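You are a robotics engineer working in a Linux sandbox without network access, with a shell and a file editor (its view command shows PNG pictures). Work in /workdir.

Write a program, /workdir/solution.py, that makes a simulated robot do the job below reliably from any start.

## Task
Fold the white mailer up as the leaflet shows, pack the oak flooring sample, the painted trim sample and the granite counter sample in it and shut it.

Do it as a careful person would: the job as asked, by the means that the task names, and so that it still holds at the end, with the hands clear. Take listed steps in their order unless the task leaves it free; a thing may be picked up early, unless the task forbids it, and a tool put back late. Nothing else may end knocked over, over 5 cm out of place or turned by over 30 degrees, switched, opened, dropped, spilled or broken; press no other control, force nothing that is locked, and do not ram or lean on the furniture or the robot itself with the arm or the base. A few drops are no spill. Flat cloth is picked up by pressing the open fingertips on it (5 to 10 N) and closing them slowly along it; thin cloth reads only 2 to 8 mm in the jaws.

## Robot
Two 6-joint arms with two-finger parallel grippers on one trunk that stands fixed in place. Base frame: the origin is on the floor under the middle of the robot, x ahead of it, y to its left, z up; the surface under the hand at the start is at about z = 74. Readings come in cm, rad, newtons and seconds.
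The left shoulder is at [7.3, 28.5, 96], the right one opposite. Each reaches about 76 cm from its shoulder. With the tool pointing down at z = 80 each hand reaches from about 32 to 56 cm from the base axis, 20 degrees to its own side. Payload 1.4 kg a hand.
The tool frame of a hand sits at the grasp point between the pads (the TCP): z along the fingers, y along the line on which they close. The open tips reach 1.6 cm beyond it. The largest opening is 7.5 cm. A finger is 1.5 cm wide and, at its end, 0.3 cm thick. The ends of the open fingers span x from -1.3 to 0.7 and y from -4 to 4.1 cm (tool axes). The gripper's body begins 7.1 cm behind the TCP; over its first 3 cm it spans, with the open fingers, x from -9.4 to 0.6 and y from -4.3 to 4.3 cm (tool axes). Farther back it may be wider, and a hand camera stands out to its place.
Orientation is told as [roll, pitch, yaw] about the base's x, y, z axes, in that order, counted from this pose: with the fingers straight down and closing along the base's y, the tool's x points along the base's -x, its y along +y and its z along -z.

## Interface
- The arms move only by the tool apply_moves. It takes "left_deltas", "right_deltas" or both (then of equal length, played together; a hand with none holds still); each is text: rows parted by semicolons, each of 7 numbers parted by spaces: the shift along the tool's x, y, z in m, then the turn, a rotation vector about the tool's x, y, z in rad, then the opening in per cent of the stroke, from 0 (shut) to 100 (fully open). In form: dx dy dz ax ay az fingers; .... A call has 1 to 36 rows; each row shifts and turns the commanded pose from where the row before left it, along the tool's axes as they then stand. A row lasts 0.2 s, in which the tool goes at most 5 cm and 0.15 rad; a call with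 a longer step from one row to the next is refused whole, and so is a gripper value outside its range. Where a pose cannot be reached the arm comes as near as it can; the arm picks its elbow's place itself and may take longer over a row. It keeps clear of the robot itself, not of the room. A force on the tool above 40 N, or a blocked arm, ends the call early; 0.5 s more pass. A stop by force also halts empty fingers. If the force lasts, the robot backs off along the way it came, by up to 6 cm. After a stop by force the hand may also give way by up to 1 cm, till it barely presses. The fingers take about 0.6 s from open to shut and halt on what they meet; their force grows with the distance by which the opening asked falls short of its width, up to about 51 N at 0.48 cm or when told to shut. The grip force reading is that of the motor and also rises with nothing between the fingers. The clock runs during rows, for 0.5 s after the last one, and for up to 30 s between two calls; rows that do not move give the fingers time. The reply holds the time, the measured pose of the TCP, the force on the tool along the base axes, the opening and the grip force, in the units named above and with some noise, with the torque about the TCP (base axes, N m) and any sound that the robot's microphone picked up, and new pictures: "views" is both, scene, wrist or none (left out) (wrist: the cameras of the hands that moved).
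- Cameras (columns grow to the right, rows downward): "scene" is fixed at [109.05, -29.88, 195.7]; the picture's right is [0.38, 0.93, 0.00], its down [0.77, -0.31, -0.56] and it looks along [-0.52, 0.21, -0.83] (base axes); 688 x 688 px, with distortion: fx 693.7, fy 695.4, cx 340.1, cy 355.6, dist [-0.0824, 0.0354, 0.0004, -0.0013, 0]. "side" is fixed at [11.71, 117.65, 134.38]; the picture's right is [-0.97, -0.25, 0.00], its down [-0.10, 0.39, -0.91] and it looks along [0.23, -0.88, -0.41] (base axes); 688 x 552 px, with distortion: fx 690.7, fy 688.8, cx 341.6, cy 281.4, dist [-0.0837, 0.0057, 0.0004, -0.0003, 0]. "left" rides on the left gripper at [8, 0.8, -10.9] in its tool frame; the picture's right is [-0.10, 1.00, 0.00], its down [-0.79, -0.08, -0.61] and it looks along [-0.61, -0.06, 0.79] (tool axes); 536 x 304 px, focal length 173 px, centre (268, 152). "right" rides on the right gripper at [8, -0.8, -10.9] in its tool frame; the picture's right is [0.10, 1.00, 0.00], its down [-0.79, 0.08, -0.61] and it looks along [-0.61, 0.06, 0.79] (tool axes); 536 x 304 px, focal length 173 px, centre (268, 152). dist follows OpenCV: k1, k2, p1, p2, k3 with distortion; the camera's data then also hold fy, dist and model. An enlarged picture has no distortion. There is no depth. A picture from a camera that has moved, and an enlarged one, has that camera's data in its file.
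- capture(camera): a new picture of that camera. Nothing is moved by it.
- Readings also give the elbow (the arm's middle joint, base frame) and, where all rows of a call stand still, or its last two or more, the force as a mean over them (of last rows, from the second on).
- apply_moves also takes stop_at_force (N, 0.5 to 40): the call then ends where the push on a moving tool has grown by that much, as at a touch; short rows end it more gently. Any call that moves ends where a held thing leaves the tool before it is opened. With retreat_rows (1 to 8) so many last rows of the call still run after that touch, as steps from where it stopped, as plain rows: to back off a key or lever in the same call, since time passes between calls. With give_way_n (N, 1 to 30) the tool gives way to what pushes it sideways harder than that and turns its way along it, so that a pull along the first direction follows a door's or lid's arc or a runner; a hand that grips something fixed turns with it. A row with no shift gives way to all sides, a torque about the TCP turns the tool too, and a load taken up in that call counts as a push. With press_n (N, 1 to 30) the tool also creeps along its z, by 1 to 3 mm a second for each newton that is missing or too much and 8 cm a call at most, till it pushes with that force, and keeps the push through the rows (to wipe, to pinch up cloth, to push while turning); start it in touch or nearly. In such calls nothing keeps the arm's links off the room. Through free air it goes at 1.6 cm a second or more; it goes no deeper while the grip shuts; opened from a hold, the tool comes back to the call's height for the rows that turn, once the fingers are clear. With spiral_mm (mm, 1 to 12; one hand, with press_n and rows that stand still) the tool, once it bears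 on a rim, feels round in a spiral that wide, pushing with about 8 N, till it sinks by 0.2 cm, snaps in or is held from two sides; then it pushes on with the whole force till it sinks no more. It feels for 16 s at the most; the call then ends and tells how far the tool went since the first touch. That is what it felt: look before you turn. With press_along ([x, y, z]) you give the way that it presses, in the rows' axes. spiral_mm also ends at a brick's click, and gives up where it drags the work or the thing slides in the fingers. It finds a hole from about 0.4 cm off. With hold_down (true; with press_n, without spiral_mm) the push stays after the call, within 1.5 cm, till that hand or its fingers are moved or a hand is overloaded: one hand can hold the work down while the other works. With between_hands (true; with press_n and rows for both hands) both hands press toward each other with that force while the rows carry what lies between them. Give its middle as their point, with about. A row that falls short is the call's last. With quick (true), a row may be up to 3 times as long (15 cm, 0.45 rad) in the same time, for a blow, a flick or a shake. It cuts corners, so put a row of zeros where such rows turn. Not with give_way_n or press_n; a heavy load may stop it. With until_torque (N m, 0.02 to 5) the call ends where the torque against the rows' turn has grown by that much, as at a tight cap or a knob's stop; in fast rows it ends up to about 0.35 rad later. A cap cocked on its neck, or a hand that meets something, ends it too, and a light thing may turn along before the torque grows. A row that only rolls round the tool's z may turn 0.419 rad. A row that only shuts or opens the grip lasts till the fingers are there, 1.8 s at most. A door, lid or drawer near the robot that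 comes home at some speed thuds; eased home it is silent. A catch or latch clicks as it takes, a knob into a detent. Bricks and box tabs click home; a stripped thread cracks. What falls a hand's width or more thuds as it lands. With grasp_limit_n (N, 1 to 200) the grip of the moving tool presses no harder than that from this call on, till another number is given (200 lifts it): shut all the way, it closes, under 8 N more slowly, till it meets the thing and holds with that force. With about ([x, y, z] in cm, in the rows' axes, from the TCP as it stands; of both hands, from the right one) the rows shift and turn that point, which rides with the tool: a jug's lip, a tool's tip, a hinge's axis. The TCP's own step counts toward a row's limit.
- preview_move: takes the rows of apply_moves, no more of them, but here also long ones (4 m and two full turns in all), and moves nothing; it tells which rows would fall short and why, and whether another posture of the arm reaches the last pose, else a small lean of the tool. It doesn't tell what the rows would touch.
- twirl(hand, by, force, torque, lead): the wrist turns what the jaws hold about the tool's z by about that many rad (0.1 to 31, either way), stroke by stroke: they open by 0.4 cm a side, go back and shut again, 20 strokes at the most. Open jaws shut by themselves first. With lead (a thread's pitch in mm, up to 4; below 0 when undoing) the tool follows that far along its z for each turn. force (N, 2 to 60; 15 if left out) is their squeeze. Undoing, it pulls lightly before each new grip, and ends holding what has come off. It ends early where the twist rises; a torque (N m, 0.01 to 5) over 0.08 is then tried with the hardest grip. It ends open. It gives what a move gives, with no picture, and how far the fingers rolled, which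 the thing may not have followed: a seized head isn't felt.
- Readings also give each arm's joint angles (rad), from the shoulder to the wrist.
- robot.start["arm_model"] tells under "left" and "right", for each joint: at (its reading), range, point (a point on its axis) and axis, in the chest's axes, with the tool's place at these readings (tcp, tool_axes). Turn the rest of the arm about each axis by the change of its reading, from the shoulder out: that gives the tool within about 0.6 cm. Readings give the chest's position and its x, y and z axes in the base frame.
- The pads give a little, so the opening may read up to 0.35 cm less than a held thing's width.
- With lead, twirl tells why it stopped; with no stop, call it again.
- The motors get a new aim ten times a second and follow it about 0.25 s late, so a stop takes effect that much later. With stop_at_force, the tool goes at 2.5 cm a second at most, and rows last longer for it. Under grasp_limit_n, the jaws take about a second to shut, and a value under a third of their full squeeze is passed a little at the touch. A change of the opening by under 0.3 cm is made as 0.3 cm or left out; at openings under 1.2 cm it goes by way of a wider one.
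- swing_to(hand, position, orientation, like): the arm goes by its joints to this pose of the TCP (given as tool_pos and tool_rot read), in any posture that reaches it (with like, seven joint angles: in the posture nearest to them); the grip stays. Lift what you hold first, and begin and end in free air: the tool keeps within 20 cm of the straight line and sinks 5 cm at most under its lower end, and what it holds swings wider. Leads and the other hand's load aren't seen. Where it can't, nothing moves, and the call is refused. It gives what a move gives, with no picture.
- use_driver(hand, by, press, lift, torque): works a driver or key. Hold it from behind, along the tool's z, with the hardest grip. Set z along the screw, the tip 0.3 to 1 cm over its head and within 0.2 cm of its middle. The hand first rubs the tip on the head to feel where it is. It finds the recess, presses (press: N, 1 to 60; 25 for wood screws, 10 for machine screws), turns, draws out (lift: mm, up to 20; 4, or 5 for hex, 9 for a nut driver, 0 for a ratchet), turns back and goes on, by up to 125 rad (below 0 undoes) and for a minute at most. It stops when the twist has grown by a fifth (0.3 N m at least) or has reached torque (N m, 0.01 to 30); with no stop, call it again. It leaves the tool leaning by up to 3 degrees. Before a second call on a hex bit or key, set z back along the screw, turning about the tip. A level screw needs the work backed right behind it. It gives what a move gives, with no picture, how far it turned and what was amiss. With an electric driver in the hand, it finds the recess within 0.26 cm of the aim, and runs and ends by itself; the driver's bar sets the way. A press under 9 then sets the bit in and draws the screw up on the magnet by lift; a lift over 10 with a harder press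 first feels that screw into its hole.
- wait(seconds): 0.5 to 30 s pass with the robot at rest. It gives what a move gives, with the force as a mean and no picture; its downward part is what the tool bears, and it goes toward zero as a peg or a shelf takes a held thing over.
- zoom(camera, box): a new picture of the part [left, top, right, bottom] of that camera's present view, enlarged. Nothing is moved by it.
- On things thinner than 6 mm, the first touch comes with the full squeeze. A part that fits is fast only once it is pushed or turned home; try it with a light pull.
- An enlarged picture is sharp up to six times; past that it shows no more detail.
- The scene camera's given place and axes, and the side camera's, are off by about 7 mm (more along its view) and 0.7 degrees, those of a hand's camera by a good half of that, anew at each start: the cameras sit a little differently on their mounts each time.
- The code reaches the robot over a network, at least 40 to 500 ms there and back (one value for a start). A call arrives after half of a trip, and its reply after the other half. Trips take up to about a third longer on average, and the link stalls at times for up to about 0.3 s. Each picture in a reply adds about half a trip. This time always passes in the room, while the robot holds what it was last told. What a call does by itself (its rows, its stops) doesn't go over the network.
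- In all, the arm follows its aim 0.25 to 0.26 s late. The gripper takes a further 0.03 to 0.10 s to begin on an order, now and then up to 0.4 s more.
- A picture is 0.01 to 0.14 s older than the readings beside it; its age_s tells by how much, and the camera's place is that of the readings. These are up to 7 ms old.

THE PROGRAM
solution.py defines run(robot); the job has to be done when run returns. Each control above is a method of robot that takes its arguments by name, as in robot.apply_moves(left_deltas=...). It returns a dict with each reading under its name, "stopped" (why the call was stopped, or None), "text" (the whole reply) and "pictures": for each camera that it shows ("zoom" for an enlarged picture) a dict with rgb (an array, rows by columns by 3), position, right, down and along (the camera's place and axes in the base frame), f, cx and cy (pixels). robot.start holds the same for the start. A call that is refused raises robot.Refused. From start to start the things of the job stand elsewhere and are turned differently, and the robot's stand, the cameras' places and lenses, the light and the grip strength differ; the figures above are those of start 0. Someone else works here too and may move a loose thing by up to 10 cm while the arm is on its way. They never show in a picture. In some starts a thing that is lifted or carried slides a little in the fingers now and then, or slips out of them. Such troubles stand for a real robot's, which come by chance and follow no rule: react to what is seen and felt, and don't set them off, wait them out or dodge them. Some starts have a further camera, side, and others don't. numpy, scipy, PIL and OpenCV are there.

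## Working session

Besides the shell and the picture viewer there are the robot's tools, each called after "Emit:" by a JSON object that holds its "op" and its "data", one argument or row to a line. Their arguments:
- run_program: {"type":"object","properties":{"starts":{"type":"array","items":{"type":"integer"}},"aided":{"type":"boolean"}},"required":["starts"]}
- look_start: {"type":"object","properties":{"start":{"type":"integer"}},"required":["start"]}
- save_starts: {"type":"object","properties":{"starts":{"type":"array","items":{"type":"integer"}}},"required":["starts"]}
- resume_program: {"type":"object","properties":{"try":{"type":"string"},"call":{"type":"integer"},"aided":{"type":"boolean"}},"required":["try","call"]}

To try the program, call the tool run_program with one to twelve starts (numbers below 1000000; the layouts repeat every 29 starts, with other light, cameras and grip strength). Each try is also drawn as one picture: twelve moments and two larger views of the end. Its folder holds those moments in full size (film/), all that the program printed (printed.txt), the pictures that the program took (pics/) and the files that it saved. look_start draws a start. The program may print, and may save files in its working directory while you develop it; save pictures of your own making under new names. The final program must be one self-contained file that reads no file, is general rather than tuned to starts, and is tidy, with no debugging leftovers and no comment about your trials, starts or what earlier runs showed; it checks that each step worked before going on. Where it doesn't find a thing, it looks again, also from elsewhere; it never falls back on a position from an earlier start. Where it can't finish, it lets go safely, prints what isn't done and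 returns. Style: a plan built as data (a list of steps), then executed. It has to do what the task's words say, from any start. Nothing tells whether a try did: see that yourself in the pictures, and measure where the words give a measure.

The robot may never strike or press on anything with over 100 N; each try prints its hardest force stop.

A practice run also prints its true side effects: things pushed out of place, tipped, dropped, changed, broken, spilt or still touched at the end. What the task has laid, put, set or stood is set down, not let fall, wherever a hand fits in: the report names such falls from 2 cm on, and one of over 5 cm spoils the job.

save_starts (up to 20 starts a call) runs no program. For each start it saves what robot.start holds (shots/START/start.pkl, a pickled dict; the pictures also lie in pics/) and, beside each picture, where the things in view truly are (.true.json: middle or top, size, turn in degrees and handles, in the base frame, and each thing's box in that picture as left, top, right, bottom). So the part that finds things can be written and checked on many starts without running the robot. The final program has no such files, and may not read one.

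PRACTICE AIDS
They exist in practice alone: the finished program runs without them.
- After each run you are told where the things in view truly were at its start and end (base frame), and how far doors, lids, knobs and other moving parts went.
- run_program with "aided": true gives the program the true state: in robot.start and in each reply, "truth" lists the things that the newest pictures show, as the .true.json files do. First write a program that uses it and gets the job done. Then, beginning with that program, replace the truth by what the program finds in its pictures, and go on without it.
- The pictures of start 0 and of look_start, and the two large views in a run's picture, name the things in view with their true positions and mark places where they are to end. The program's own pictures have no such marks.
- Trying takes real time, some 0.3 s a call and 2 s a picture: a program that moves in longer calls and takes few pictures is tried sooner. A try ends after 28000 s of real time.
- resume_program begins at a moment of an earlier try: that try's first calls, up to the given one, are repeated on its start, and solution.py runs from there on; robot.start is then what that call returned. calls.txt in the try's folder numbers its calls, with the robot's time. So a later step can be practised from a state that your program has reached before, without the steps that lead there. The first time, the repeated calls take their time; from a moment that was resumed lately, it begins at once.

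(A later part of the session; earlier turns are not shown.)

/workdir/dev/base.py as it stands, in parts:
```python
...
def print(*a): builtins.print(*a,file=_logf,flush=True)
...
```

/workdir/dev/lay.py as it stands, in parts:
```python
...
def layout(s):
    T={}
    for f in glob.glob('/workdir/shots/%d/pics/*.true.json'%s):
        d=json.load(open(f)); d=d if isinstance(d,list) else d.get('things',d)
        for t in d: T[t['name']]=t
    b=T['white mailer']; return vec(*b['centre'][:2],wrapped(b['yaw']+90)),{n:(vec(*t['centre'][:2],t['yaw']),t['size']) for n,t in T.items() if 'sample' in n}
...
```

```bash
cd /workdir/dev; cat src/40_hands.py src/45_samples.py
```

```text
# ---------------------------------------------------------------- moves in the mailer's frame

def tool(heading=0, lean=0, bank=0):
    """A turn of the left tool: about the vertical, then fingers forward, then fingers toward its right."""
    return about(Z, heading) @ about(Y, -lean) @ about(X, -bank) @ DOWN


def moved(key, start, end):
    """The key as it lies once the mailer has gone from one place to another."""
    turn = about(Z, end[2] - start[2])
    return key._replace(position=vec(*end[:2], 0) + turn @ (key.position - vec(*start[:2], 0)), turn=turn @ key.turn)


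def apart(place, other):
    return np.linalg.norm((place - other) * (1, 1, 0.25))


BEAM = corners(13, np.arange(-38, 39, 1.5), (85, 88.5, 92))
HAND_BOXES = np.array([((-2.5, -1, -0.4), (0.6, 1, 1.6)), ((-5, -1.5, -2.5), (0.6, 1.5, -0.4)),
                       ((-9.4, -2.1, -5.6), (0.6, 2.1, -3.5)), ((-9.4, -4.3, -7.8), (0.6, 4.3, -5.6)),
                       ((-8, -3.2, -27), (-1.2, 3.2, -7.8)), ((-2, -1.8, -13), (9.8, 1.8, -10.6))])


def clearance(key, points):
    """How near the hand at a key comes to any of the points."""
    local = ((points - key.position) @ key.turn)[:, None]
    low, high = (HAND_BOXES[:, end] + way * key.gap / 2 * np.outer(np.arange(6) < 3, Y) for end, way in ((0, -1), (1, 1)))
    return np.linalg.norm(np.maximum(0, np.maximum(low - local, local - high)), axis=2).min(initial=99)


BASE = np.zeros(3)
LOOKOUTS = (((35, 36, 25), 0, 10), ((30, 14, 24), 0, 0), ((26, 42, 24), 30, 0), ((36, 22, 26), 0, 22))
LETTING_GO = {"front wall": (3, (0, 3, 6)), "back ear": (3, (-1, 0, 6)), "side": (3, (-2, 0, 8)),
              "lid": (3, (0, 11, 3)), "wing": (5, (0, 11, 2))}


class Hands:
    """The moves that the steps are made of."""

    def __init__(self, robot):
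        self.rig = Rig(robot)
        self.arms, self.eyes = self.rig.arms, Eyes(self.rig)
        self.holds, self.attempt = {}, 0

    def frame(self, side, place=None):
        """The matrix and origin that take the mailer's frame, mirrored for the right side, to the base."""
        x, y, heading = self.eyes.place if place is None else place
        return about(Z, heading) @ np.diag([1, side, 1]), vec(x, y, TABLE)

    def key(self, side, at, turn, gap=0, finger=0, push=(0, 0, 0), pace=3, place=None):
        """The key with the fingertips' middle (or the pad of finger +1 or -1) at a point."""
        axes, origin = self.frame(side, place)
        position = origin + axes @ (vec(*at) - turn @ (FINGERTIP + finger * gap / 2 * Y))
        return Key(position, axes @ turn @ np.diag([1, side, 1]), gap, axes @ vec(*push), pace)

    def tip(self, side, finger=0):
        """Where the fingertips have got to."""
        arm, (axes, origin) = self.arms[side], self.frame(side)
        position, turn = arm.pose()
        return axes.T @ (position + turn @ (FINGERTIP + side * finger * arm.gap / 2 * Y) - origin)

    def ease(self, side, *keys):
        """The least room that the keys leave to the joints' limits and the robot's beam; below 0 where there is none."""
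        return min(min(10 * self.arms[side].solve(key.position, key.turn)[1] - 0.7, clearance(key, BEAM) - 4.3) for key in keys)

    def expect(self, side, **creases):
        for name, (angle, spread) in creases.items():
            self.eyes.expect(sided(side, name.replace("_", " ")), angle, spread)

    def look(self, side=None, **creases):
        """Looks, with the creases just worked at about (angle, spread). A mailer that is held can't have gone astray."""
        self.expect(side, **creases)
        require(self.eyes.look() or self.holds, "the mailer is not to be seen")

    def move(self, side, *keys, **options):
        self.rig.move({side: keys}, **options)

    def route(self, side, key, height):
        """Keys that go up to the height, swing over and come down to the key."""
        arm = self.arms[side]
        start, end = (k._replace(position=vec(*k.position[:2], max(k.position[2], TABLE + height + 1.6)),
                                 push=np.zeros(3), pace=4) for k in (arm.key, key))
        return [arm.key._replace(push=np.zeros(3))] * 2 * bool(arm.key.push.any()) + [start] + arm.swing(start, end) + [key]

    def travel(self, keys, height=9):
        """Brings the hands to keys in free air."""
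        self.release(*keys)
        paths = {side: self.route(side, key, height) for side, key in keys.items()}
        if len(paths) == 2:
            shifts = [key.position[1] - self.arms[side].key.position[1] for side, key in keys.items()]
            behind = RIGHT if sum(shifts) > 0 else LEFT
            paths[behind] = [self.arms[behind].key] * int(min(6, abs(sum(shifts)) / 4)) + paths[behind]
        self.rig.move(paths)
        for side in keys:
            self.rig.settle(side)

    def reach(self, keys, height=9):
        """Travels to keys by the mailer and looks; follows it if it has been moved meanwhile."""
        before = self.eyes.place
        self.travel(keys, height)
        self.look()
        if apart(before, self.eyes.place) > 2:
            self.travel({side: moved(key, before, self.eyes.place) for side, key in keys.items()}, height)
            self.look()

    def rest_key(self, side):
        x, y, _ = self.eyes.place
        return self.key(side, (-4, 25, 13), tool(-30, 15), FULL_GAP, place=(max(x, 36), y, 0))

    def survey(self, *names):
        """Looks over the table from one place after another, till the mailer and these samples are found."""
        self.eyes.tables = []
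        for number, (at, heading, lean) in enumerate(LOOKOUTS):
            self.travel({side: self.key(side, at, tool(heading, lean), FULL_GAP, place=BASE) for side in SIDES})
            missing = [] if self.eyes.survey() else ["mailer"]
            if number:
                missing += [name for name in names if not self.eyes.find(name, self.eyes.tables, vec(40, 0), 100)]
                if not missing:
                    return
        raise Trouble("the %s is not to be seen" % missing[0])

    def let_go(self, side, gap, away):
        """Eases off where the hand stands, opens it and takes it away."""
        arm = self.arms[side]
        key = Key(*arm.pose(), arm.key.gap, np.zeros(3), 3)
        self.move(side, key, key._replace(gap=gap), key._replace(gap=gap), key._replace(gap=gap, position=key.position + away))

    def release(self, *sides):
        for side in sides:
            if side in self.holds:
                gap, away = LETTING_GO[self.holds.pop(side)]
                self.let_go(side, gap, self.frame(side)[0] @ away)

    def holding(self, side, part):
        return self.holds.get(side) == part and self.arms[side].gap > 0.12

    def note_hold(self, side, part, least, most):
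        require(least < self.arms[side].gap < most, "the %s is not in the jaws" % part)
        self.holds[side] = part

    def carry(self, sides, place):
        """Takes the mailer to a place with the hands that grip it."""
        start = self.eyes.place
        self.rig.move({side: [moved(self.arms[side].key, start, on)._replace(push=-3 * Z, pace=1.2)
                              for on in np.linspace(start, place, 5)[1:]] for side in sides})
        self.eyes.expect_at(place)
        self.look()

    def press_keys(self, side, at, turn, force):
        """The keys above a point of the flat card, on it and pressing on it."""
        return (self.key(side, (*at, 2.5), turn), self.key(side, (*at, 0), turn, pace=1.3),
                self.key(side, (*at, CARD), turn, push=-force * Z))

    def arrive(self, side, key, height=9, hold=((4, 6), tool(-10, 5, 15), 20)):
        """Brings one hand to a key in free air, and the other down on the blank's floor unless it is there already."""
        other, (above, _, pressing) = self.arms[-side].key, self.press_keys(-side, *hold)
        if other.push.any() and np.linalg.norm(other.position - pressing.position) < 1.2:
            self.reach({side: key}, height)
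        else:
            before = self.eyes.place
            self.reach({side: key, -side: above}, height)
            require(apart(before, self.eyes.place) < 2.5, "the blank has been moved")
            self.move(-side, *self.press_keys(-side, *hold)[1:])

    def lift_edge(self, side, hinge, width):
        """Presses a pad against a side flap's edge and swings it upright, while the other hand holds the blank.

        A short first stroke leaves the edge a little off the table, where the pad gets a sure purchase on it.
        """
        def key(at, **more):
            return self.key(side, at, turn, 5.5, 1, **more)

        def preload():
            return [key(edge, push=-share * press * Y - 3.5 * Z, pace=0.8) for share in (0, 0.5, 1)]

        def swung(angle, load=1):
            ray, onward = vec(0, cos(angle), sin(angle)), vec(0, -sin(angle), cos(angle))
            push = np.interp(angle, (0, 10), (-1, 1.5)) * onward - np.interp(angle, (20, 60), (press, 3)) * ray
            return key(edge - width * Y + np.interp(angle, (70, 105), (width, width - 1)) * ray, push=load * push, pace=5)

        edge, press, turn = vec(*hinge, 0) + width * Y, 7.5, tool(0, 0, (11, 8, 14, 11, 6, 17)[self.attempt % 6])
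        self.arrive(side, key(edge + 1.4 * Y + 2.6 * Z))
        self.move(side, key(edge + 1.4 * Y - 0.2 * Z, pace=1.4), key(edge + 1.4 * Y, push=-3 * Z), *preload())
        edge = self.tip(side, 1) - max(0, (self.tip(side, 1) - edge)[1] - 0.3) * Y
        self.move(side, *map(swung, (0, 5, 10, 16, 22)), swung(22, 0), key(edge + Y + Z), key(edge + Y),
                  key(edge + Y, push=-3 * Z), *preload(), *map(swung, (0, 7, 16, 32, 46, 61, 75, 90, 90, 90, 90)),
                  swung(90, 0), key(edge - width * Y + vec(0, 1.5, 14), pace=2))

    def crease(self, side, hinge, flat, normal, radius, turn, start, end, dwell, force, overlap=0):
        """Keys that push a flap round its hinge with the shut fingers, keep it there and let it come back.

        While the flap is too low for the tips to get under it, its edge lies `overlap` up the fingers.
        """
        def key(angle, push, pace=1.4):
            ray, onward = cos(angle) * flat + sin(angle) * normal, cos(angle) * normal - sin(angle) * flat
            at = hinge + radius * ray - 0.6 * onward
            if overlap and turn[:, 2] @ onward < 0:
                at = at + overlap * (ray + turn[:, 2])
            return self.key(side, at, turn, push=push * onward, pace=pace)

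        keys = [key(angle, force) for angle in np.linspace(start, end, 2 + int((end - start) / 20))]
        return keys + keys[-1:] * round(dwell / 0.2) + [key(end - 20, 0), key(end - 40, 0)]


# ---------------------------------------------------------------- room to work in, and the samples

Grip = namedtuple("Grip", "side place lean")
Grip.__doc__ = "A hand across a sample; the place is that of a mailer whose floor the sample would lie on, lengthwise."
PACKING_LEANS, ALL_LEANS = (25, 32, 40), (12, 0, 25, 32, 40, -8, -16)


def rim_points(name, place):
    """Points round a sample at a place."""
    outline = placed(sample_outline(name), place)
    return np.vstack(np.linspace(outline, np.roll(outline, 1, 0), 5, endpoint=False))


def seen_from(place, points):
    return (points - place[:2]) @ about(Z, place[2])[:2, :2]


def cells_at(cells, points):
    rows, columns = (np.clip(np.round((points[..., n] - GRID[0, 0, n]) / CELL), 0, cells.shape[n] - 1).astype(int) for n in (0, 1))
    return cells[rows, columns]


def room_in(cells):
    """For each cell, the distance to the nearest one that is not free; below 0 within those."""
    inside, outside = (cv2.distanceTransform(np.uint8(part), cv2.DIST_L2, 5) for part in (cells, ~cells))
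    return CELL * (inside - outside)


def way(start, end, count):
    """Places from one to another that keep a blank's far end back as long as they can."""
    places, shares = np.linspace(start, end, count), np.linspace(0, 1, count)
    places[:, 0] = start[0] + (end[0] - start[0]) * (shares ** 2 if end[0] > start[0] else 1 - (1 - shares) ** 2)
    return places


class Tidier(Hands):
    """Chooses where to work, and handles the samples."""

    def __init__(self, robot):
        super().__init__(robot)
        self.table = self.work = self.bench = None
        self.packed, self.way_back = [], []

    def choose_places(self):
        """Finds the things, and a place for the folding where both arms reach well and the blank lies on bare table."""
        def cost(place):
            return (np.maximum(0, 1 - cells_at(room, placed(rim, place))).sum() / 2
                    + abs(place[0] - 36.5) + abs(place[1]) / 2 + abs(place[2]) / 2)

        self.survey(*SAMPLES)
        self.table = self.eyes.free_table()
        room, rim = room_in(self.table), MARK_POINT[MARK_POINT[:, 0] > -7]
        self.work = min(corners(np.arange(34.5, 41.1, 0.5), np.arange(-14, 15), (-8, -4, 0, 4, 8)), key=cost)
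        self.bench = vec(max(38, self.work[0] + 1), self.work[1] / 2, 0)

    def needed_room(self):
        """The cells that the blank passes over, and those beside it that the hands need."""
        beside = vec((-13, 27), (11, 27), (11, -27), (-13, -27))
        return (footprint([placed(panel.outline, place) for panel in PANELS.values()
                           for place in (*way(self.eyes.place, self.work, 6), self.bench)], 1.5)
                | footprint([placed(beside, place) for place in (self.work, self.bench)])
                | (np.abs(GRID[..., 1] - self.bench[1]) < 20))

    def bare_table(self, name):
        """The cells that are free for a sample."""
        return self.table & ~footprint([placed(sample_outline(other), place) for other, place in self.eyes.samples.items() if other != name], 1)

    def grip_key(self, grip, height, gap=FULL_GAP, **more):
        at = (0, 0, 0.35 + 0.55 * abs(sin(grip.lean)) + height)
        return self.key(grip.side, at, tool(-90, grip.lean), gap, place=grip.place, **more)

    def grip_ease(self, name, grip):
        others = [np.c_[rim_points(other, place), np.full(20, TABLE + THICKNESS)]
                  for other, place in self.eyes.samples.items() if other != name]
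        rims, low = self.eyes.rims(), self.grip_key(grip, 0)
        return min(self.ease(grip.side, low, self.grip_key(grip, 6)), clearance(low, rims[rims[:, 2] > TABLE + 1.2]) - 1.5,
                   *(clearance(low, points) - 0.4 for points in others))

    def best_grip(self, name, place, leans):
        """The easiest grip on a sample at a place, with the first of the leans that leaves room enough; or None."""
        side = LEFT if place[1] > self.bench[1] else RIGHT
        grips = [Grip(side, vec(*place[:2], wrapped(place[2] + turn - 90 * side) + 90 * side), lean)
                 for lean in leans for turn in (90, -90)]
        eases = [min(1, self.grip_ease(name, grip)) for grip in grips]
        return grips[np.argmax(eases)] if max(eases) > 0 else None

    def parking(self, name, grip, keep_out):
        """The grip with which to put a sample down, near by, where it is out of the way and easy to pack."""
        arm, room = self.arms[grip.side], room_in(self.bare_table(name) & ~keep_out)
        places = corners(np.arange(28, 58, 1.5), grip.side * np.arange(22, 58, 1.5), np.arange(-30, 151, 30) * grip.side)
        rooms = np.array([cells_at(room, placed(rim_points(name, (0, 0, 90)), place)).min() for place in places])
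        costs = (np.linalg.norm(places[:, :2] - grip.place[:2], axis=1) + np.abs(places[:, 2] - grip.place[2]) / 20
                 + 12 * np.maximum(0, 2.5 - rooms) + np.maximum(0, np.linalg.norm(places[:, :2] - arm.base[:2], axis=1) - 44))
        for place in places[np.argsort(costs)[:300]]:
            goal = grip._replace(place=place)
            if self.grip_ease(name, goal) > 0.3 and self.best_grip(name, place + (0, 0, 90), PACKING_LEANS[:1]):
                return goal
        raise Trouble("there is no room for the " + name)

    def find_sample(self, name):
        """Looks for a sample where it should be, or else all over the table; tells whether the first look found it."""
        self.eyes.look()
        found = self.eyes.find_again(name)
        if not found:
            self.survey(name)
        return found

    def travel_over_table(self, side, key):
        """Takes one hand to a key beside the mailer, round its standing parts."""
        if self.eyes.rims()[:, 2].max() > TABLE + 9:
            self.travel({side: self.rest_key(side), -side: self.rest_key(-side)}, 10)
        self.travel({side: key}, 7)

    def approach(self, name, side, key):
        """Brings a hand to a key over a sample; tells whether that still lies where it was seen."""
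        before = self.eyes.samples[name]
        self.travel_over_table(side, key)
        if not self.find_sample(name):
            self.travel_over_table(side, key)
        shift = self.eyes.samples[name] - before
        return np.linalg.norm((*shift[:2], wrapped(shift[2], 180) / 8)) < 2.5

    def hover(self, name, *choices):
        """Brings a hand over a sample, with one of the first choice of leans that allows a grip; gives the grip or None."""
        def choose():
            return next(filter(None, (self.best_grip(name, self.eyes.samples[name], leans) for leans in choices)), None)

        for _ in range(4):
            grip = choose()
            if grip is None:
                return None
            if self.approach(name, grip.side, self.grip_key(grip, 6)):
                place = self.eyes.samples[name]
                return grip._replace(place=vec(*place[:2], grip.place[2] + wrapped(place[2] + 90 - grip.place[2], 180)))
        raise Trouble("the %s does not stay where it is seen" % name)

    def grasp(self, name, grip):
        self.move(grip.side, self.grip_key(grip, 3), self.grip_key(grip, 0, pace=1.2), *[self.grip_key(grip, 0, 0)] * 3, grasp_limit_n=60)
        self.check_load(name, grip.side)
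        self.way_back = [(grip.side, self.arms[grip.side].key)]

    def check_load(self, name, side):
        require(abs(self.arms[side].gap - SAMPLES[name].width) < 0.7, "the %s is not in the jaws" % name)

    def convey(self, name, side, *keys):
        self.move(side, *keys, carrying=True)
        self.check_load(name, side)
        self.way_back += [(side, key) for key in keys]

    def skim(self, grip, goal):
        """Keys that take a sample to above another place, just high enough to clear the others."""
        count = 2 + int(apart(grip.place, goal.place) / 3)
        return [self.grip_key(grip, 2.3, 0, pace=1.2),
                *(self.grip_key(grip._replace(place=place), 2.3, 0) for place in np.linspace(grip.place, goal.place, count))]

    def set_down(self, name, grip, height, gap, rise):
        """Lowers the sample till it bears on what is at that height, and leaves it."""
        self.convey(name, grip.side, self.grip_key(grip, height + 1, 0, pace=1.8), self.grip_key(grip, height, 0, pace=0.6),
                    self.grip_key(grip, height, 0, push=-3 * Z))
        self.way_back = []
        self.move(grip.side, *[self.grip_key(grip, height, gap)] * 4, self.grip_key(grip, rise, gap, pace=2))

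    def put_back(self):
        """Takes a sample that is still in the jaws back to where it came from."""
        keys, self.way_back = self.way_back, []
        if keys and self.arms[keys[0][0]].gap > 4:
            self.move(keys[0][0], *(key._replace(pace=1.5) for _, key in keys[::-1]))

    def drag(self, name):
        """Draws a far sample within reach with the fingertips pressed on it."""
        def key(at, height, **more):
            heading = np.degrees(np.arctan2(*(at - base)[::-1]))
            return self.key(side, (0, 0, THICKNESS + 0.4 + height), tool(0, lean), place=(*at, heading), **more)

        def cost(goal):
            room = cells_at(rooms, rim_points(name, place) + np.linspace(0, goal - place[:2], 8)[2:, None]).min()
            return (np.linalg.norm(goal - place[:2]) + 8 * max(0, 2 - room) + 3 * abs(np.linalg.norm(goal - base) - 44)
                    + 2 * max(0, 27 - side * (goal[1] - self.bench[1])))

        place = self.eyes.samples[name]
        side = LEFT if place[1] > self.bench[1] else RIGHT
        base = self.arms[side].base[:2]
        near = 1.3 * unit(base - place[:2])
        lean = np.interp(np.linalg.norm(place[:2] - base), (45, 64), (25, 47))
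        require(self.ease(side, key(place[:2] + near, 0)) > -0.5, "the %s is out of reach" % name)
        if not self.approach(name, side, key(place[:2] + near, 6, gap=FULL_GAP)):
            return
        place = self.eyes.samples[name]
        rooms = room_in(self.bare_table(name) & ~footprint([placed(panel.outline, self.eyes.place) for panel in PANELS.values()]))
        goal = min(corners(np.arange(30, 58, 1.5), side * np.arange(10, 58, 1.5), 0)[:, :2], key=cost)
        start, end, pull = place[:2] + near, goal + near, 2.5 * unit(vec(*goal - place[:2], 0))
        self.move(side, key(start, 1.5), key(start, -0.2, pace=0.8), *[key(start, 0)._replace(push=-6 * Z)] * 2,
                  *(key(at, 0, pace=1.2)._replace(push=pull - 6 * Z) for at in np.linspace(start, end, 6)[1:]),
                  key(end, 0), key(end, 0), key(end, 3), key(end, 6, gap=FULL_GAP))
        self.eyes.samples[name] = vec(*goal, place[2])
        self.find_sample(name)

    def shift(self, name, keep_out):
        """Brings a sample nearer, or parks it outside of some cells."""
        grip = self.hover(name, ALL_LEANS)
        if grip is None:
            return self.drag(name)
        goal = self.parking(name, grip, keep_out)
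        self.grasp(name, grip)
        self.convey(name, grip.side, *self.skim(grip, goal))
        self.set_down(name, goal, 0, FULL_GAP, 6)
        self.eyes.samples[name] = goal.place + (0, 0, 90)
        self.find_sample(name)

    def make_room(self):
        """Parks the samples that lie in the way, the nearest first, and those that would be hard to pack."""
        keep_out = self.needed_room()
        for _ in range(9):
            awkward = [name for name, place in self.eyes.samples.items()
                       if cells_at(keep_out, rim_points(name, place)).any() or not self.best_grip(name, place, PACKING_LEANS)]
            if not awkward:
                return
            self.shift(min(awkward, key=lambda name: self.eyes.samples[name][0]), keep_out)
        raise Trouble("the %s is still in the way" % awkward[0])
```

```bash
cd /workdir/dev; cat src/50_steps.py | head -230
```

```text
# ---------------------------------------------------------------- the steps

HANDLE = 56


class Job(Tidier):
    """Each step goes on from the state that it finds, and ends by checking its result."""

    def __init__(self, robot):
        super().__init__(robot)
        self.locked = set()

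    def lay_out_blank(self, slack=2.5):
        """Has the flat blank at the place for the folding, with room round it."""
        if self.attempt > 1:
            self.survey(*SAMPLES)
            self.make_room()
        for go in range(7):
            if apart(self.eyes.place, self.work) < (1 + go / 8 if go else slack):
                return
            self.slide_blank()
        raise Trouble("the blank does not follow the fingers")

    def slide_blank(self):
        """Drags the blank by a fingertip on each side."""
        def path(side, at, turn):
            return [self.key(side, (*at, CARD), turn, push=-8 * Z, pace=2, place=place) for place in places]

        def stance(side):
            stances = [((along, 13), tool(heading, lean)) for along in (0, 4, -4) for heading, lean in ((-65, 10), (-90, 10), (-40, 25))]
            return max(stances, key=lambda choice: min(1, self.ease(side, *path(side, *choice)[::len(places) - 1])))

        count = 3 + int(apart(self.eyes.place, self.work) / 1.2)
        places = way(self.eyes.place, self.work, count)
        stances = {side: stance(side) for side in SIDES}
        self.reach({side: self.press_keys(side, *stances[side], 8)[0] for side in SIDES})
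        places, paths = way(self.eyes.place, self.work, count), {}
        for side in SIDES:
            keys = path(side, *stances[side])
            pulled = [key._replace(push=key.push + 6.5 * unit(key.position - last.position + 1e-6)) for last, key in zip(keys, keys[1:])]
            eased = keys[-1]._replace(push=np.zeros(3))
            paths[side] = [*self.press_keys(side, *stances[side], 8)[1:], *pulled, pulled[-1], eased, eased,
                           eased._replace(position=eased.position + 5 * Z)]
        self.rig.move(paths)
        self.eyes.expect_at(0.25 * places[0] + 0.75 * self.work)
        self.look()

    def fold_back_ear(self, side):
        """Lifts a back ear and lays it over, so that it comes to rest upright."""
        self.lay_out_blank()
        if self.eyes.angle("back ear", side) < 26:
            self.lift_edge(side, (8.4 - 0.5 * (self.attempt % 3), 9), 4.85)
            self.look(side, back_ear=(35, 22))
            require(self.eyes.angle("back ear", side) > 26, "the ear stays down")
        turn, hinge = tool(0, 12, 25), vec(8.4, 9, 0.15)
        self.arrive(side, self.key(side, hinge + (0, 6, 6), turn), 7)
        self.move(side, self.key(side, hinge + (0, 6, 1), turn, pace=2),
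                  *self.crease(side, hinge, Y, Z, 3.6, turn, 30, 172, 1.6, 2, 1.2), self.key(side, hinge + (0, 0, 8), turn))
        self.look(side, back_ear=(78, 22))
        require(self.eyes.angle("back ear", side) > 72, "the ear springs back")

    def lift_inner_wall(self, side):
        if self.eyes.inner_rise(side) < 25:
            self.lay_out_blank()
            self.lift_edge(side, (0, 16.9), 6.9)
            self.look(side, wall_top=(16, 8), inner_wall=(20, 20))
            require(self.eyes.inner_rise(side) > 25, "the inner wall stays down")

    def flap_key(self, side, angle, along, gap, pitch=0, slide=0, **more):
        """The key with the jaws on an inner wall that stands at an angle, with the floor tipped about its front crease."""
        tip, hinge = about(Y, -pitch), vec(-5.4, 0, 0.15)
        at = vec(2, 16.9 + along * cos(angle), 0.4 + along * sin(angle))
        return self.key(side, hinge + tip @ (at - hinge) + slide * X, tip @ tool(0, 0, 90 - angle), gap, **more)

    def take_inner_wall(self, side):
        def by_edge(beyond, **more):
            return self.key(side, edge - beyond * turn[:, 2], turn, 4.5, **more)

        rise, turn = max(self.eyes.inner_rise(side), 33), tool(0, 0, 90 - HANDLE)
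        edge = vec(2, 16.9 + 6.9 * cos(rise), 0.3 + 6.9 * sin(rise))
        self.arrive(side, by_edge(3), 11)
        self.move(side, by_edge(-1.6, pace=1.6), self.flap_key(side, HANDLE, 3.2, 4.5, pace=1),
                  *[self.flap_key(side, HANDLE, 2.4, 0)] * 3, self.flap_key(side, HANDLE, 2.4, 0, push=-2 * Z), grasp_limit_n=60)
        require(self.arms[side].gap > 0.12, "the inner wall is not in the jaws")

    def crease_front_wall(self):
        """Tips the floor forward by a side flap, so that the table bends the front wall."""
        side = SIDES[self.attempt % 4 < 2]
        self.lift_inner_wall(side)
        self.lay_out_blank()
        self.take_inner_wall(side)
        self.travel({-side: self.rest_key(-side)})
        most = 49.4 - self.eyes.place[0]
        keys = [self.flap_key(side, HANDLE, 2.4, 0, pitch, min(most, 3 * sin(2 * pitch) + 33 * (1 - cos(pitch))), push=-3 * Z, pace=1.8)
                for pitch in np.linspace(0, 72, 13)]
        ending = [self.flap_key(side, 42, along, gap, 0, 0.7) for along, gap in ((2.4, 0), (2.4, 3), (2.4, 3), (9.5, 3))]
        self.move(side, *keys, *keys[-1:] * 7, *keys[::-1], *ending)
        self.eyes.expect_at(self.eyes.place + (0.7, 0, 0))
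        self.look(side, front_wall=(27, 14), wall_top=(12, 8), inner_wall=(28, 13))
        require(self.eyes.angle("front wall") > 20, "the front wall stays down")

    def wall_key(self, side, height, gap, **more):
        """The key with the jaws over the upright front wall's top edge."""
        return self.key(side, (-5.4, 5.3, height), tool(-90, 41), gap, **more)

    def stand_front_wall(self):
        """Bends the front wall well past upright with the near finger's pad, so that it stays standing."""
        def key(angle, shift=(0, 0, 0), force=3, pace=1.4):
            ray, onward = vec(-cos(angle), 0, sin(angle)), vec(sin(angle), 0, cos(angle))
            at = vec(-5.4, 5, 0.15) + (7.06 * ray - 2 * Z if angle < 90 else 5.06 * ray) - 0.15 * onward + shift
            return self.key(LEFT, at, tool(-90, 30), np.interp(angle, (45, 110), (7, 3.2)), -1,
                            push=force * (onward - np.interp(angle, (40, 70), (1, 0)) * ray), pace=pace)

        if self.eyes.angle("front wall") < 20:
            self.crease_front_wall()
        self.lay_out_blank()
        start = max(self.eyes.angle("front wall"), 27)
        self.arrive(LEFT, key(start, (-1.3, 0, 6), 0, 3), 10, ((4.2, 4), tool(-10, 5, 24), 21))
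        self.move(LEFT, key(start, (-1.3, 0, 0), 0, 2), key(start, force=0), *map(key, np.linspace(start, 145, 8)), *[key(145)] * 3)
        on_ears = self.tip(LEFT, -1)[2]
        for force in range(14, 32, 2):
            self.move(LEFT, *[key(145)._replace(push=force * self.frame(LEFT)[0] @ vec(0.3, 0, -0.95))] * 3)
            if on_ears - self.tip(LEFT, -1)[2] > 1.1:
                break
        self.rig.wait(4)
        self.move(LEFT, key(145), key(145), key(130, force=0), key(100, force=0), self.wall_key(LEFT, 5.4, 5, pace=1.5))
        for side in SIDES:
            self.expect(side, front_ear=(-32, 18))
        self.look(front_wall=(88, 20))
        require(self.eyes.angle("front wall") > 86 - 3 * self.attempt, "the front wall springs back")

    def hold_front_wall(self, side):
        if self.holding(side, "front wall"):
            return
        if np.linalg.norm(self.arms[side].key.position - self.wall_key(side, 5.4, 5).position) > 1.5:
            self.reach({side: self.wall_key(side, 10, 5)})
        self.move(side, self.wall_key(side, 5.4, 5, pace=2), *[self.wall_key(side, 5.4, 0)] * 2,
                  self.wall_key(side, 5.4, 0, push=-7 * Z), grasp_limit_n=40)
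        self.note_hold(side, "front wall", 0.12, 0.6)
        self.expect(side, front_wall=(90, 3))

    def fold_front_ear(self, side):
        self.hold_front_wall(-side)
        turn, hinge = tool(-90, 46, 8), vec(-5.7, 9, 4.2)
        start = min(0, self.eyes.angle("front ear", side))
        behind = hinge + about(Z, -start) @ vec(-2.3, 3.4, 0)
        self.reach({side: self.key(side, behind + 6 * Z, turn)})
        self.move(side, self.key(side, behind, turn, pace=2),
                  *self.crease(side, hinge, Y, X, 3.4, turn, start, 160, 2.0, 1.5), self.key(side, hinge + (3, 3, 6), turn))
        self.look(side, front_ear=(80, 25))
        require(self.eyes.angle("front ear", side) > 72, "the ear springs back")

    def take_back_ear(self, side):
        def key(gap, back=0, **more):
            wall, turn = self.eyes.angle("back wall"), tool(0, 5)
            at = vec(5.4, 9, 0.15) + about(Y, -wall) @ vec(4.2, 0, 2.3)
            return self.key(side, at - back * turn[:, 2], turn, gap, **more)

        self.reach({side: key(4, 5)})
        self.move(side, key(4, 4), key(4, pace=1.5), key(0), key(0), grasp_limit_n=60)
        self.note_hold(side, "back ear", 0.12, 0.6)

    def swing_back_wall(self, side, goal):
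        """Turns the back wall to an angle by the ear in the jaws."""
        def key(angle):
            turn = about(-axes[:, 1] * side, angle - wall)
            return Key(hinge + turn @ (held.position - hinge), turn @ held.turn, 0, -(3 + angle / 20) * Z, 1)

        wall, held, (axes, origin) = self.eyes.angle("back wall"), self.arms[side].key, self.frame(side)
        hinge = origin + axes @ vec(5.4, 0, 0.15)
        self.move(side, *map(key, np.linspace(wall, goal, 2 + int(abs(goal - wall) / 7))))
        self.look(back_wall=(goal, 5))

    def raise_back_wall(self):
        """Takes the back wall up hand over hand by its ears, and leaves the right hand holding it."""
        if not self.holding(RIGHT, "back ear"):
            if not self.holding(LEFT, "back ear"):
                self.hold_front_wall(RIGHT)
                self.take_back_ear(LEFT)
                self.swing_back_wall(LEFT, 48)
            self.take_back_ear(RIGHT)
            self.carry(SIDES, self.bench)
        if LEFT in self.holds:
            self.release(LEFT)
            self.move(LEFT, self.scoop_key(LEFT, 24, 12, 10, 48, pace=4))
        if abs(self.eyes.angle("back wall") - 90) > 4:
            self.swing_back_wall(RIGHT, 90)
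        require(self.holding(RIGHT, "back ear") and abs(self.eyes.angle("back wall") - 90) < 5, "the back wall is not upright")

    def scoop_key(self, side, y, z, lean, bank, gap=0, pace=1.2, **more):
        """The key with the inner finger's tip at a point of the side's cross-section."""
        return self.key(side, (0.8, y, z), about(X, -bank) @ tool(0, lean), gap, -1, pace=pace, **more)

    def raise_side(self, side):
        """Lifts the outer wall by the foot of the inner one, gets under it and pushes it upright."""
        def by_foot(angle):
            ray = vec(0, cos(angle), sin(angle))
            return self.scoop_key(side, *(vec(0, 9.33, 0.15) + 8.1 * ray)[1:], 10, 48, push=-3 * ray)

        if self.eyes.angle("outer wall", side) < 18:
            edge = 16.9 + 6.9 * cos(max(25, self.eyes.inner_rise(side)))
            self.reach({side: self.scoop_key(side, edge + 2.5, 3.5, 10, 48)}, 10)
            self.move(side, self.scoop_key(side, edge + 1, 0.9, 10, 48), self.scoop_key(side, 18.6, 0.8, 10, 48),
                      *map(by_foot, (5, 15, 25, 35, 45, 55, 65, 65)),
                      self.scoop_key(side, 17.5, 5.5, 10, 48), self.scoop_key(side, 18, 1.6, 10, 48))
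            self.look(side, outer_wall=(22, 13))
            require(self.eyes.angle("outer wall", side) > 12, "the side wall stays down")
        else:
            self.reach({side: self.scoop_key(side, 22, 3.5, 10, 48)}, 14)
            self.move(side, self.scoop_key(side, 18, 1.6, 10, 48))
        self.move(side, *(self.scoop_key(side, *point) for point in (
            (15.2, 1.2, 10, 48), (14.7, 3.7, 16, 56), (13.6, 6.8, 24, 64, 3), (11.8, 10, 34, 64, 6.4),
            (8.8, 10.9, 42, 58, 7), (6, 10, 42, 50, 6.4))))
        self.look(side, outer_wall=(78, 25), wall_top=(self.eyes.angle("wall top", side) + 5, 8),
                  inner_wall=(self.eyes.angle("inner wall", side) + 15, 15))
        require(self.eyes.angle("outer wall", side) > 55, "the side wall has not come up")

    def ridge_key(self, side, z, gap, force=0, **more):
        """The key with the jaws astride a rolled side and the palm toward its ridge."""
        return self.key(side, (1.5, 9, z), tool(0, 42), gap, push=-force * Z, **more)._replace(lever=vec(0.6, 0, -5.6))

    def seat_side(self, side):
        """Presses the ridge level, squeezes the inner wall home and eases off, till both tabs click into their slots."""
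        def press(gap, force, rows=1):
            return [self.ridge_key(side, 2.2, gap, force, pace=1)] * rows

        before = self.rig.clicks
        self.move(side, self.ridge_key(side, 3.2, 3, pace=1), *press(2.4, 8), grasp_limit_n=60)
        for squeeze in (19, 17, 20, 12, 20, 8, 14):
            self.move(side, *press(2.4, 19, 7), *press(2.4, squeeze), *press(0, squeeze, 6))
```

```bash
cd /workdir/dev; cat src/50_steps.py | tail -n +231; cat src/60_plan.py
```

```text
            self.move(side, *press(1.4, 20, 4))
            if self.rig.clicks - before >= 2:
                break
            self.move(side, *(key for force in range(18, 4, -2) for key in press(2, force)))
        require(self.rig.clicks - before >= 2, "the tabs do not click home")
        self.locked.add(side)
        self.move(side, *press(2, 22, 4), *press(2, 12), *press(0, 12, 4), grasp_limit_n=25)
        self.note_hold(side, "side", 0.5, 1.5)

    def hold_side(self, side):
        if not self.holding(side, "side"):
            self.reach({side: self.ridge_key(side, 9, 3)}, 11)
            self.move(side, self.ridge_key(side, 3.5, 3, pace=1.5), *[self.ridge_key(side, 3.5, 0)] * 3,
                      self.ridge_key(side, 3.5, 0, 6), grasp_limit_n=25)
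            self.note_hold(side, "side", 0.5, 1.5)

    def lock_side(self, side):
        """Rolls a side over both ears and locks it, while the other hand holds the mailer."""
        if side in self.locked:
            return
        if -side in self.locked:
            self.hold_side(-side)
        else:
            self.raise_back_wall()
        self.raise_side(side)
        self.move(side, *(self.scoop_key(side, y, z, 42, bank, gap) for y, z, bank, gap in (
            (4.8, 8.3, 34, 5.8), (4.4, 6.3, 16, 5.4), (5.2, 4.6, 5, 4.4))))
        self.look(side, outer_wall=(90, 5), wall_top=(27, 10), inner_wall=(100, 10))
        self.seat_side(side)
        self.look(side, outer_wall=(90, 2), wall_top=(87, 2), inner_wall=(93, 2), front_ear=(90, 2), back_ear=(90, 2))

    def place_box(self, slack=3):
        """Has the open box standing free, where both hands reach it."""
        if apart(self.eyes.place, self.bench) > slack:
            if not self.holds:
                self.hold_side(LEFT if self.eyes.place[1] > self.bench[1] else RIGHT)
            self.carry(list(self.holds), self.bench)
        if self.holds:
            self.release(*SIDES)
            self.look()
        require(min(self.eyes.angle("outer wall", side) for side in SIDES) > 75, "a side has come open")

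    def pack(self, name):
        """Lays a sample in the box, on top of those that are there."""
        self.place_box()
        grip = self.hover(name, PACKING_LEANS)
        if grip is None:
            self.shift(name, self.needed_room())
            raise Trouble("the %s lies awkwardly" % name)
        require(apart(self.eyes.place, self.bench) < 4, "the box has been moved")
        box = grip._replace(place=self.eyes.place)
        beside = box._replace(place=vec(*placed((-1, 20 * grip.side), box.place), box.place[2]))
        self.grasp(name, grip)
        self.convey(name, grip.side, *self.skim(grip, beside))
        self.look()
        box = grip._replace(place=self.eyes.place)
        self.convey(name, grip.side, self.grip_key(beside, 9, 0), self.grip_key(box, 9, 0))
        self.set_down(name, box, CARD + THICKNESS * len(self.packed), SAMPLES[name].width + 0.5, 11)
        self.packed.append(name)
        self.move(grip.side, self.grip_key(beside, 11, SAMPLES[name].width + 0.5))

    def on_lid(self, tilt, bend, beyond, y):
        """A point on the tuck, or for `beyond` below 0 on the lid, with the lid tilted forward from upright."""
        angle = tilt + bend * (beyond > 0)
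        hinge = vec(5.4, y, 7.2)
        return hinge + 10.39 * vec(-sin(tilt), 0, cos(tilt)) + beyond * vec(-sin(angle), 0, cos(angle))

    def lid_tilt(self):
        return self.eyes.angle("back wall") + self.eyes.angle("lid") - 90

    def hold_lid(self, side):
        """Clamps the lid's edge together with the flat wing beside it."""
        def clamp(tilt, y, gap, **more):
            return self.key(side, self.on_lid(tilt, 0, -6.3, y), about(Y, -tilt) @ tool(-89, 73), gap, **more)

        self.reach({side: clamp(self.lid_tilt(), 16, 5), -side: self.wing_key(-side, -15, 10, 1)}, 14)
        tilt = self.lid_tilt()
        self.move(side, clamp(tilt, 7.2, 5, pace=2), *[clamp(tilt, 7.2, 0)] * 3, clamp(0, 7.2, 0, push=-5 * Z), grasp_limit_n=200)
        self.note_hold(side, "lid", 0.12, 0.6)
        self.look(lid=(0, 4))

    def wing_key(self, side, angle, radius, gap, **more):
        """The key with the jaws' front finger at an angle round a wing's hinge."""
        turn = tool(np.interp(angle, (60, 140), (-78, -89)), 70)
        return self.key(side, (5.4 - radius * sin(angle), 8.2 + radius * cos(angle), 11.4), turn, gap, -1, **more)

    def pinch_wing(self, side):
        """Sweeps a wing forward with one finger and squeezes it against the lid."""
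        if self.holding(side, "wing"):
            return
        start = self.wing_key(side, -15, 10, 1)
        if np.linalg.norm(self.arms[side].key.position - start.position) > 3:
            self.reach({side: start}, 14)
        self.move(side, self.wing_key(side, -15, 8, 1), self.wing_key(side, -20, 4.2, 1),
                  *(self.wing_key(side, angle, radius, gap, pace=1.2) for angle, radius, gap in (
                      (10, 4.2, 0), (35, 4.2, 2), (60, 4.2, 5), (85, 4, 6), (110, 3.6, 6), (130, 3.4, 5))),
                  self.wing_key(side, 160, 3, 2.4, pace=1), *[self.wing_key(side, 174, 3, 0)] * 6, grasp_limit_n=40)
        self.note_hold(side, "wing", 0.4, 1.5)
        self.expect(side, wing=(172, 3), lid=(0, 4))

    def fold_tuck(self):
        """Sweeps the tuck forward and down with one finger and squeezes it against the lid, which the right hand holds."""
        def key(bend, radius, force=0, gap=None, aside=0, pace=1.4):
            turn = tool(np.interp(bend, (70, 130), (-80, -89)), 70)
            gap = np.interp(bend, (20, 80), (2, 6.6)) if gap is None else gap
            return self.key(LEFT, self.on_lid(0, bend, radius, aside + np.interp(bend, (100, 150), (3.6, 5.2))), turn, gap, -1,
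                            push=force * vec(-cos(bend), 0, -sin(bend)), pace=pace)

        def braced(key):
            return held._replace(push=-key.push * (1, 1, 0.5), lever=held.turn.T @ (key.position - held.position))

        if not self.holding(RIGHT, "wing"):
            self.place_box(6)
            if self.eyes.angle("wing", LEFT) < 45:
                self.hold_lid(LEFT)
            self.pinch_wing(RIGHT)
        self.release(LEFT)
        self.carry((RIGHT,), self.bench)
        held, behind = self.arms[RIGHT].key, min(0, self.lid_tilt() * 3.4 + self.eyes.angle("tuck")) - 25
        self.reach({LEFT: key(behind, 5.2, aside=9, pace=3)}, 20)
        self.move(LEFT, key(behind, 5.2, pace=2), key(-5, 5.2))
        force, bend = 6, 25
        for _ in range(9):
            keys = [key(angle, np.interp(angle, (20, 100), (5, 3.7)), force) for angle in (bend - 10, bend)]
            self.rig.move({LEFT: keys, RIGHT: [braced(k) for k in keys]})
            lag = (keys[-1].position - self.arms[LEFT].pose()[0]) @ unit(keys[-1].push)
            force = np.clip(force + 1.3 * lag, 4.5, 10)
            if lag < 1:
                if bend == 125:
                    break
                bend += 25
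        self.rig.move({LEFT: [key(145, 3.4, 3, 3.4, pace=0.8), key(165, 3, 1, 1.4, pace=0.8), *[key(174, 2.8, 0, 0)] * 20],
                       RIGHT: [held]}, grasp_limit_n=30)
        self.move(LEFT, key(150, 3.4, 0, 3.5), key(120, 4.4, 0, 6), key(80, 5, 0, 6), key(80, 5, 0, 6, 11, 3), self.wing_key(LEFT, -15, 10, 1))
        self.look(tuck=(80, 28))
        require(self.eyes.angle("tuck") > 76, "the tuck springs back")

    def fold_wings(self):
        for side in (RIGHT, LEFT):
            self.pinch_wing(side)
        self.rig.wait(3)
        self.holds.clear()
        self.rig.move({side: [self.wing_key(side, 130, 3.4, 5, pace=1.5), self.wing_key(side, 90, 4, 6), self.wing_key(side, 30, 9, 6)]
                       for side in SIDES})
        for side in SIDES:
            self.expect(side, wing=(100, 20))
        self.look()
        require(min(self.eyes.angle("wing", side) for side in SIDES) > 85, "a wing springs back")

    def lid_key(self, tilt, roll, lean, gap=FULL_GAP, **more):
        """The key with the back finger on the lid's outside."""
        turn = tool(-78, lean) @ about(Z, roll)
        return self.key(LEFT, self.on_lid(tilt, 0, -3.3, 5.3) + 0.15 * Z - 0.55 * turn[:, 0], turn, gap, 1, **more)

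    def lower_lid(self):
        """Brings the lid down with one finger on its back, while the other steers the tuck in behind the front wall."""
        def straddle(tilt, bend, down=3.3, y=5.3, slack=0, **more):
            ends = self.on_lid(tilt, bend, -3.3, y), self.on_lid(tilt, bend, down, y)
            fingers, span = tool(-78, 70)[:, 2], ends[0] - ends[1]
            span = span - Y * (span @ fingers) / fingers[1]
            turn = np.column_stack([cross(unit(span), fingers), unit(span), fingers])
            gap = min(FULL_GAP, np.linalg.norm(span) + 0.35 + slack)
            return self.key(LEFT, sum(ends) / 2 - (0.55 + slack / 2) * turn[:, 0], turn, gap, **more)

        beside = {LEFT: straddle(self.lid_tilt(), self.eyes.angle("tuck"), y=13, slack=2), RIGHT: self.wing_key(RIGHT, 30, 14, 6)}
        self.reach(beside, 9)
        tilt, bend = self.lid_tilt(), self.eyes.angle("tuck")
        self.move(LEFT, straddle(tilt, bend, slack=2, pace=2), straddle(tilt, bend))
        force, stages = 4.5, [((12, 100), (24, 110)), ((36, 116), (46, 120, 3.2)), ((56, 122, 3), (64, 122, 2.7))]
        for _ in range(6):
            keys = [straddle(*point, pace=1, push=force * vec(-0.25, 0, -1)) for point in stages[0]]
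            self.move(LEFT, *keys)
            lag = self.arms[LEFT].pose()[0][2] - keys[-1].position[2]
            self.expect(LEFT, lid=(stages[0][-1][0], 7), tuck=(stages[0][-1][1], 10))
            self.eyes.look()
            force = np.clip(force + 1.5 * lag, 2, 10)
            stages = stages[1:] if lag < 0.7 else [stages[0][-1:]] + stages[1:]
            if not stages:
                break
        down = dict(pace=0.8, push=-force * Z)
        self.move(LEFT, straddle(71, 114, 2.2, **down), self.lid_key(76, 10, 66, 5.5, **down),
                  self.lid_key(83, -5, 58, **down), self.lid_key(90, -10, 45, **down))

    def shut_lid(self):
        if self.lid_tilt() < 72:
            self.lower_lid()
        else:
            self.reach({LEFT: self.lid_key(50, -10, 45)}, 14)
            self.move(LEFT, self.lid_key(90, -10, 45, pace=1))
        self.move(LEFT, *[self.lid_key(90, -10, 45, push=-12 * Z)] * 10, self.lid_key(90, -10, 45),
                  self.key(LEFT, (-3, 8, 14), tool(-78, 45), FULL_GAP, pace=1.5))
        self.expect(LEFT, lid=(85, 22), tuck=(92, 8))
        self.reach({side: self.rest_key(side) for side in SIDES}, 14)
        require(self.lid_tilt() > 85, "the lid springs up")

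    def back_off(self, give_up=False):
        """Takes the hands that hold nothing, or both, away from the work, and sees how things stand."""
        self.put_back()
        if give_up:
            self.release(*SIDES)
        for side, arm in self.arms.items():
            if not self.holding(side, self.holds.get(side, "nothing")):
                self.holds.pop(side, None)
                if arm.key.position[2] < TABLE + 22:
                    self.let_go(side, min(FULL_GAP, arm.gap + (0.8 if arm.gap > 4 else 2.5)), 4 * Z - 5 * arm.key.turn[:, 2])
        if not (give_up or self.eyes.look() or self.holds):
            self.survey()


# ---------------------------------------------------------------- the plan

Step = namedtuple("Step", "what action arguments tries", defaults=[(), 4])

PLAN = [
    Step("find the mailer and the samples", Job.choose_places, tries=2),
    Step("make room for the folding", Job.make_room),
    Step("lay out the blank", Job.lay_out_blank, (1,)),
    Step("crease the left back ear", Job.fold_back_ear, (LEFT,), 8),
    Step("crease the left inner wall", Job.lift_inner_wall, (LEFT,), 8),
    Step("crease the right back ear", Job.fold_back_ear, (RIGHT,), 8),
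    Step("crease the right inner wall", Job.lift_inner_wall, (RIGHT,), 8),
    Step("stand the front wall up", Job.stand_front_wall, tries=6),
    Step("fold the right front ear in", Job.fold_front_ear, (RIGHT,)),
    Step("fold the left front ear in", Job.fold_front_ear, (LEFT,)),
    Step("raise the back wall", Job.raise_back_wall),
    Step("roll the left side over and lock it", Job.lock_side, (LEFT,)),
    Step("roll the right side over and lock it", Job.lock_side, (RIGHT,)),
    Step("stand the box free", Job.place_box, (1,)),
    *(Step("pack the " + name, Job.pack, (name,), 6) for name in SAMPLES),
    Step("fold the tuck", Job.fold_tuck),
    Step("fold the wings", Job.fold_wings),
    Step("shut the lid", Job.shut_lid),
]


def perform(job, step, troubles):
    """Tries a step till its check holds; gives what was last amiss, or None."""
    for job.attempt in range(step.tries):
        try:
            if job.attempt:
                job.back_off()
            return step.action(job, *step.arguments)
        except troubles as trouble:
            amiss = str(trouble)
    return amiss


def run(robot):
    job, troubles = Job(robot), (Trouble, robot.Refused)
    for number, step in enumerate(PLAN):
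        amiss = perform(job, step, troubles)
        if amiss:
            perform(job, Step("let go", Job.back_off, (True,), 2), troubles)
            print("Could not %s: %s. Not done: %s." % (step.what, amiss, "; ".join(left.what for left in PLAN[number:])))
            return
    print("The mailer is folded, packed and shut.")
```

```bash
cd /workdir/dev; cut -c1-170 /tmp/pre11/log.txt | head -50; python3 -c "
import lay
print(lay.layout(11))"
```

```text
== find the mailer and the samples call 0 t0
  L0 c4 t4 survey<choose_places q0.86 [ 41.9  -3.2 -11. ] d [-0.5  0.2  0. ]
  L1 c8 t7 survey<choose_places q0.84 [ 42.2  -3.3 -11. ] d [-0.2  0.1 -0. ]
     find oak f [ 57.2  37.  155. ] d [-0.3  0.  -1. ]
     find paint [ 72. -24. 115.] d [-0.6  0.2 -2. ]
     find grani [ 46.  -35.3 106.7] d [-0.4  0.3 -1.3]
     work [37.5  0.   0. ] bench [38.5  0.   0. ]
== make room for the folding call 8 t7
  L2 c12 t11 find_sample<approach q0.84 [ 42.2  -3.3 -11.1] d [-0.2  0.1 -0.1]
     find paint NONE d [-0.6  0.2 -2. ]
  L3 c16 t15 survey<find_sample q0.86 [ 42.3  -3.3 -11. ] d [-0.1  0.1 -0. ]
  L4 c20 t18 survey<find_sample q0.84 [ 42.3  -3.3 -11. ] d [-0.1  0.1 -0. ]
     find paint [ 72.4 -24.2 117. ] d [-0.2  0.  -0. ]
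  L5 c25 t30 find_sample<drag q0.87 [ 42.3  -3.3 -11. ] d [-0.1  0.1 -0. ]
     find paint [ 46.3 -35.2 111.7] d [-21.9  -9.1  -4.5]
  L6 c29 t33 find_sample<approach q0.86 [ 42.3  -3.3 -11. ] d [-0.1  0.1  0. ]
     find grani [ 46.2 -35.5 105. ] d [-0.2  0.1 -3. ]
  L7 c33 t38 find_sample<drag q0.86 [ 42.3  -3.3 -11. ] d [-0.1  0.1  0. ]
     find grani [ 46.5 -35.5 105. ] d [ 0.   0.1 -3. ]
  L8 c37 t40 find_sample<approach q0.86 [ 42.3  -3.3 -11. ] d [-0.1  0.1  0. ]
     find paint [ 46.3 -35.6 108.5] d [-22.   -9.6  -7.7]
  L9 c41 t45 find_sample<drag q0.86 [ 42.4  -3.3 -11. ] d [-0.   0.1  0. ]
     find paint [ 46.3 -35.6 108.5] d [-22.   -9.5  -7.7]
  L10 c45 t47 find_sample<approach q0.87 [ 42.4  -3.3 -11. ] d [-0.   0.1  0. ]
     find paint [ 46.4 -35.7 108.9] d [-21.9  -9.6  -7.3]
  L11 c49 t53 find_sample<drag q0.86 [ 42.4  -3.3 -11. ] d [-0.   0.1  0. ]
     find paint [ 46.4 -35.6 108.5] d [-21.9  -9.5  -7.7]
  L12 c53 t55 find_sample<approach q0.86 [ 42.4  -3.3 -11. ] d [-0.   0.1  0. ]
     find paint [ 46.4 -35.6 107.8] d [-21.8  -9.5  -8.4]
  L13 c57 t60 find_sample<drag q0.86 [ 42.4  -3.3 -11. ] d [0.  0.1 0. ]
     find paint [ 46.4 -35.6 107.8] d [-21.8  -9.5  -8.4]
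  L14 c61 t62 find_sample<approach q0.86 [ 42.4  -3.3 -11. ] d [0.  0.1 0. ]
     find paint [ 46.4 -35.6 107.8] d [-21.8  -9.5  -8.4]
  L15 c65 t67 find_sample<drag q0.86 [ 42.4  -3.3 -11. ] d [0.  0.1 0. ]
     find paint [ 46.4 -35.5 108.1] d [-21.8  -9.4  -8.1]
  L16 c69 t69 find_sample<approach q0.85 [ 42.4  -3.3 -11. ] d [0.  0.1 0. ] rwt=6(-0)
     find paint [ 46.4 -35.5 108.1] d [-21.8  -9.4  -8.1]
  L17 c73 t74 find_sample<drag q0.86 [ 42.4  -3.3 -11. ] d [0.  0.1 0. ]
     find paint [ 46.4 -35.6 107.8] d [-21.8  -9.5  -8.4]
  L18 c77 t76 find_sample<approach q0.86 [ 42.4  -3.3 -11. ] d [0.  0.1 0. ]
     find paint [ 46.4 -35.5 108.1] d [-21.8  -9.4  -8.1]
  L19 c81 t82 find_sample<drag q0.86 [ 42.4  -3.3 -11. ] d [0.  0.1 0. ] lwt=6(0)
     find paint [ 46.4 -35.5 108.9] d [-21.8  -9.4  -7.3]
  L20 c85 t84 find_sample<approach q0.86 [ 42.4  -3.3 -11. ] d [0.  0.1 0. ]
     find paint [ 46.4 -35.4 107.9] d [-21.8  -9.3  -8.3]
  L21 c89 t89 find_sample<drag q0.86 [ 42.4  -3.3 -11. ] d [0.  0.1 0. ]
     find paint [ 46.4 -35.5 108.1] d [-21.8  -9.4  -8.1]
  TROUBLE the painted trim sample is still in the way @ make_room call 89 | l tip [-15.4  14.6  23.9] gap 7.50 F [-1.5  0.9 -0.5] | r tip [ 8.7 30.9  7.9] gap 7.50 F [-1.
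  L22 c93 t92 back_off q0.86 [ 42.4  -3.3 -11. ] d [0.  0.1 0. ]
== make room for the folding attempt 1 call 93 t92
(array([ 42.4,  -3.4, -11. ]), {'oak flooring sample': (array([ 57.6,  37. , -24. ]), [10.0, 5.4, 1.6]), 'painted trim sample': (array([ 72.6, -24.2, 117. ]), [9.0, 5.4, 1.6]), 'granite counter sample': (array([ 46.4, -35.6, -72. ]), [7.6, 5.0, 1.6])})
```

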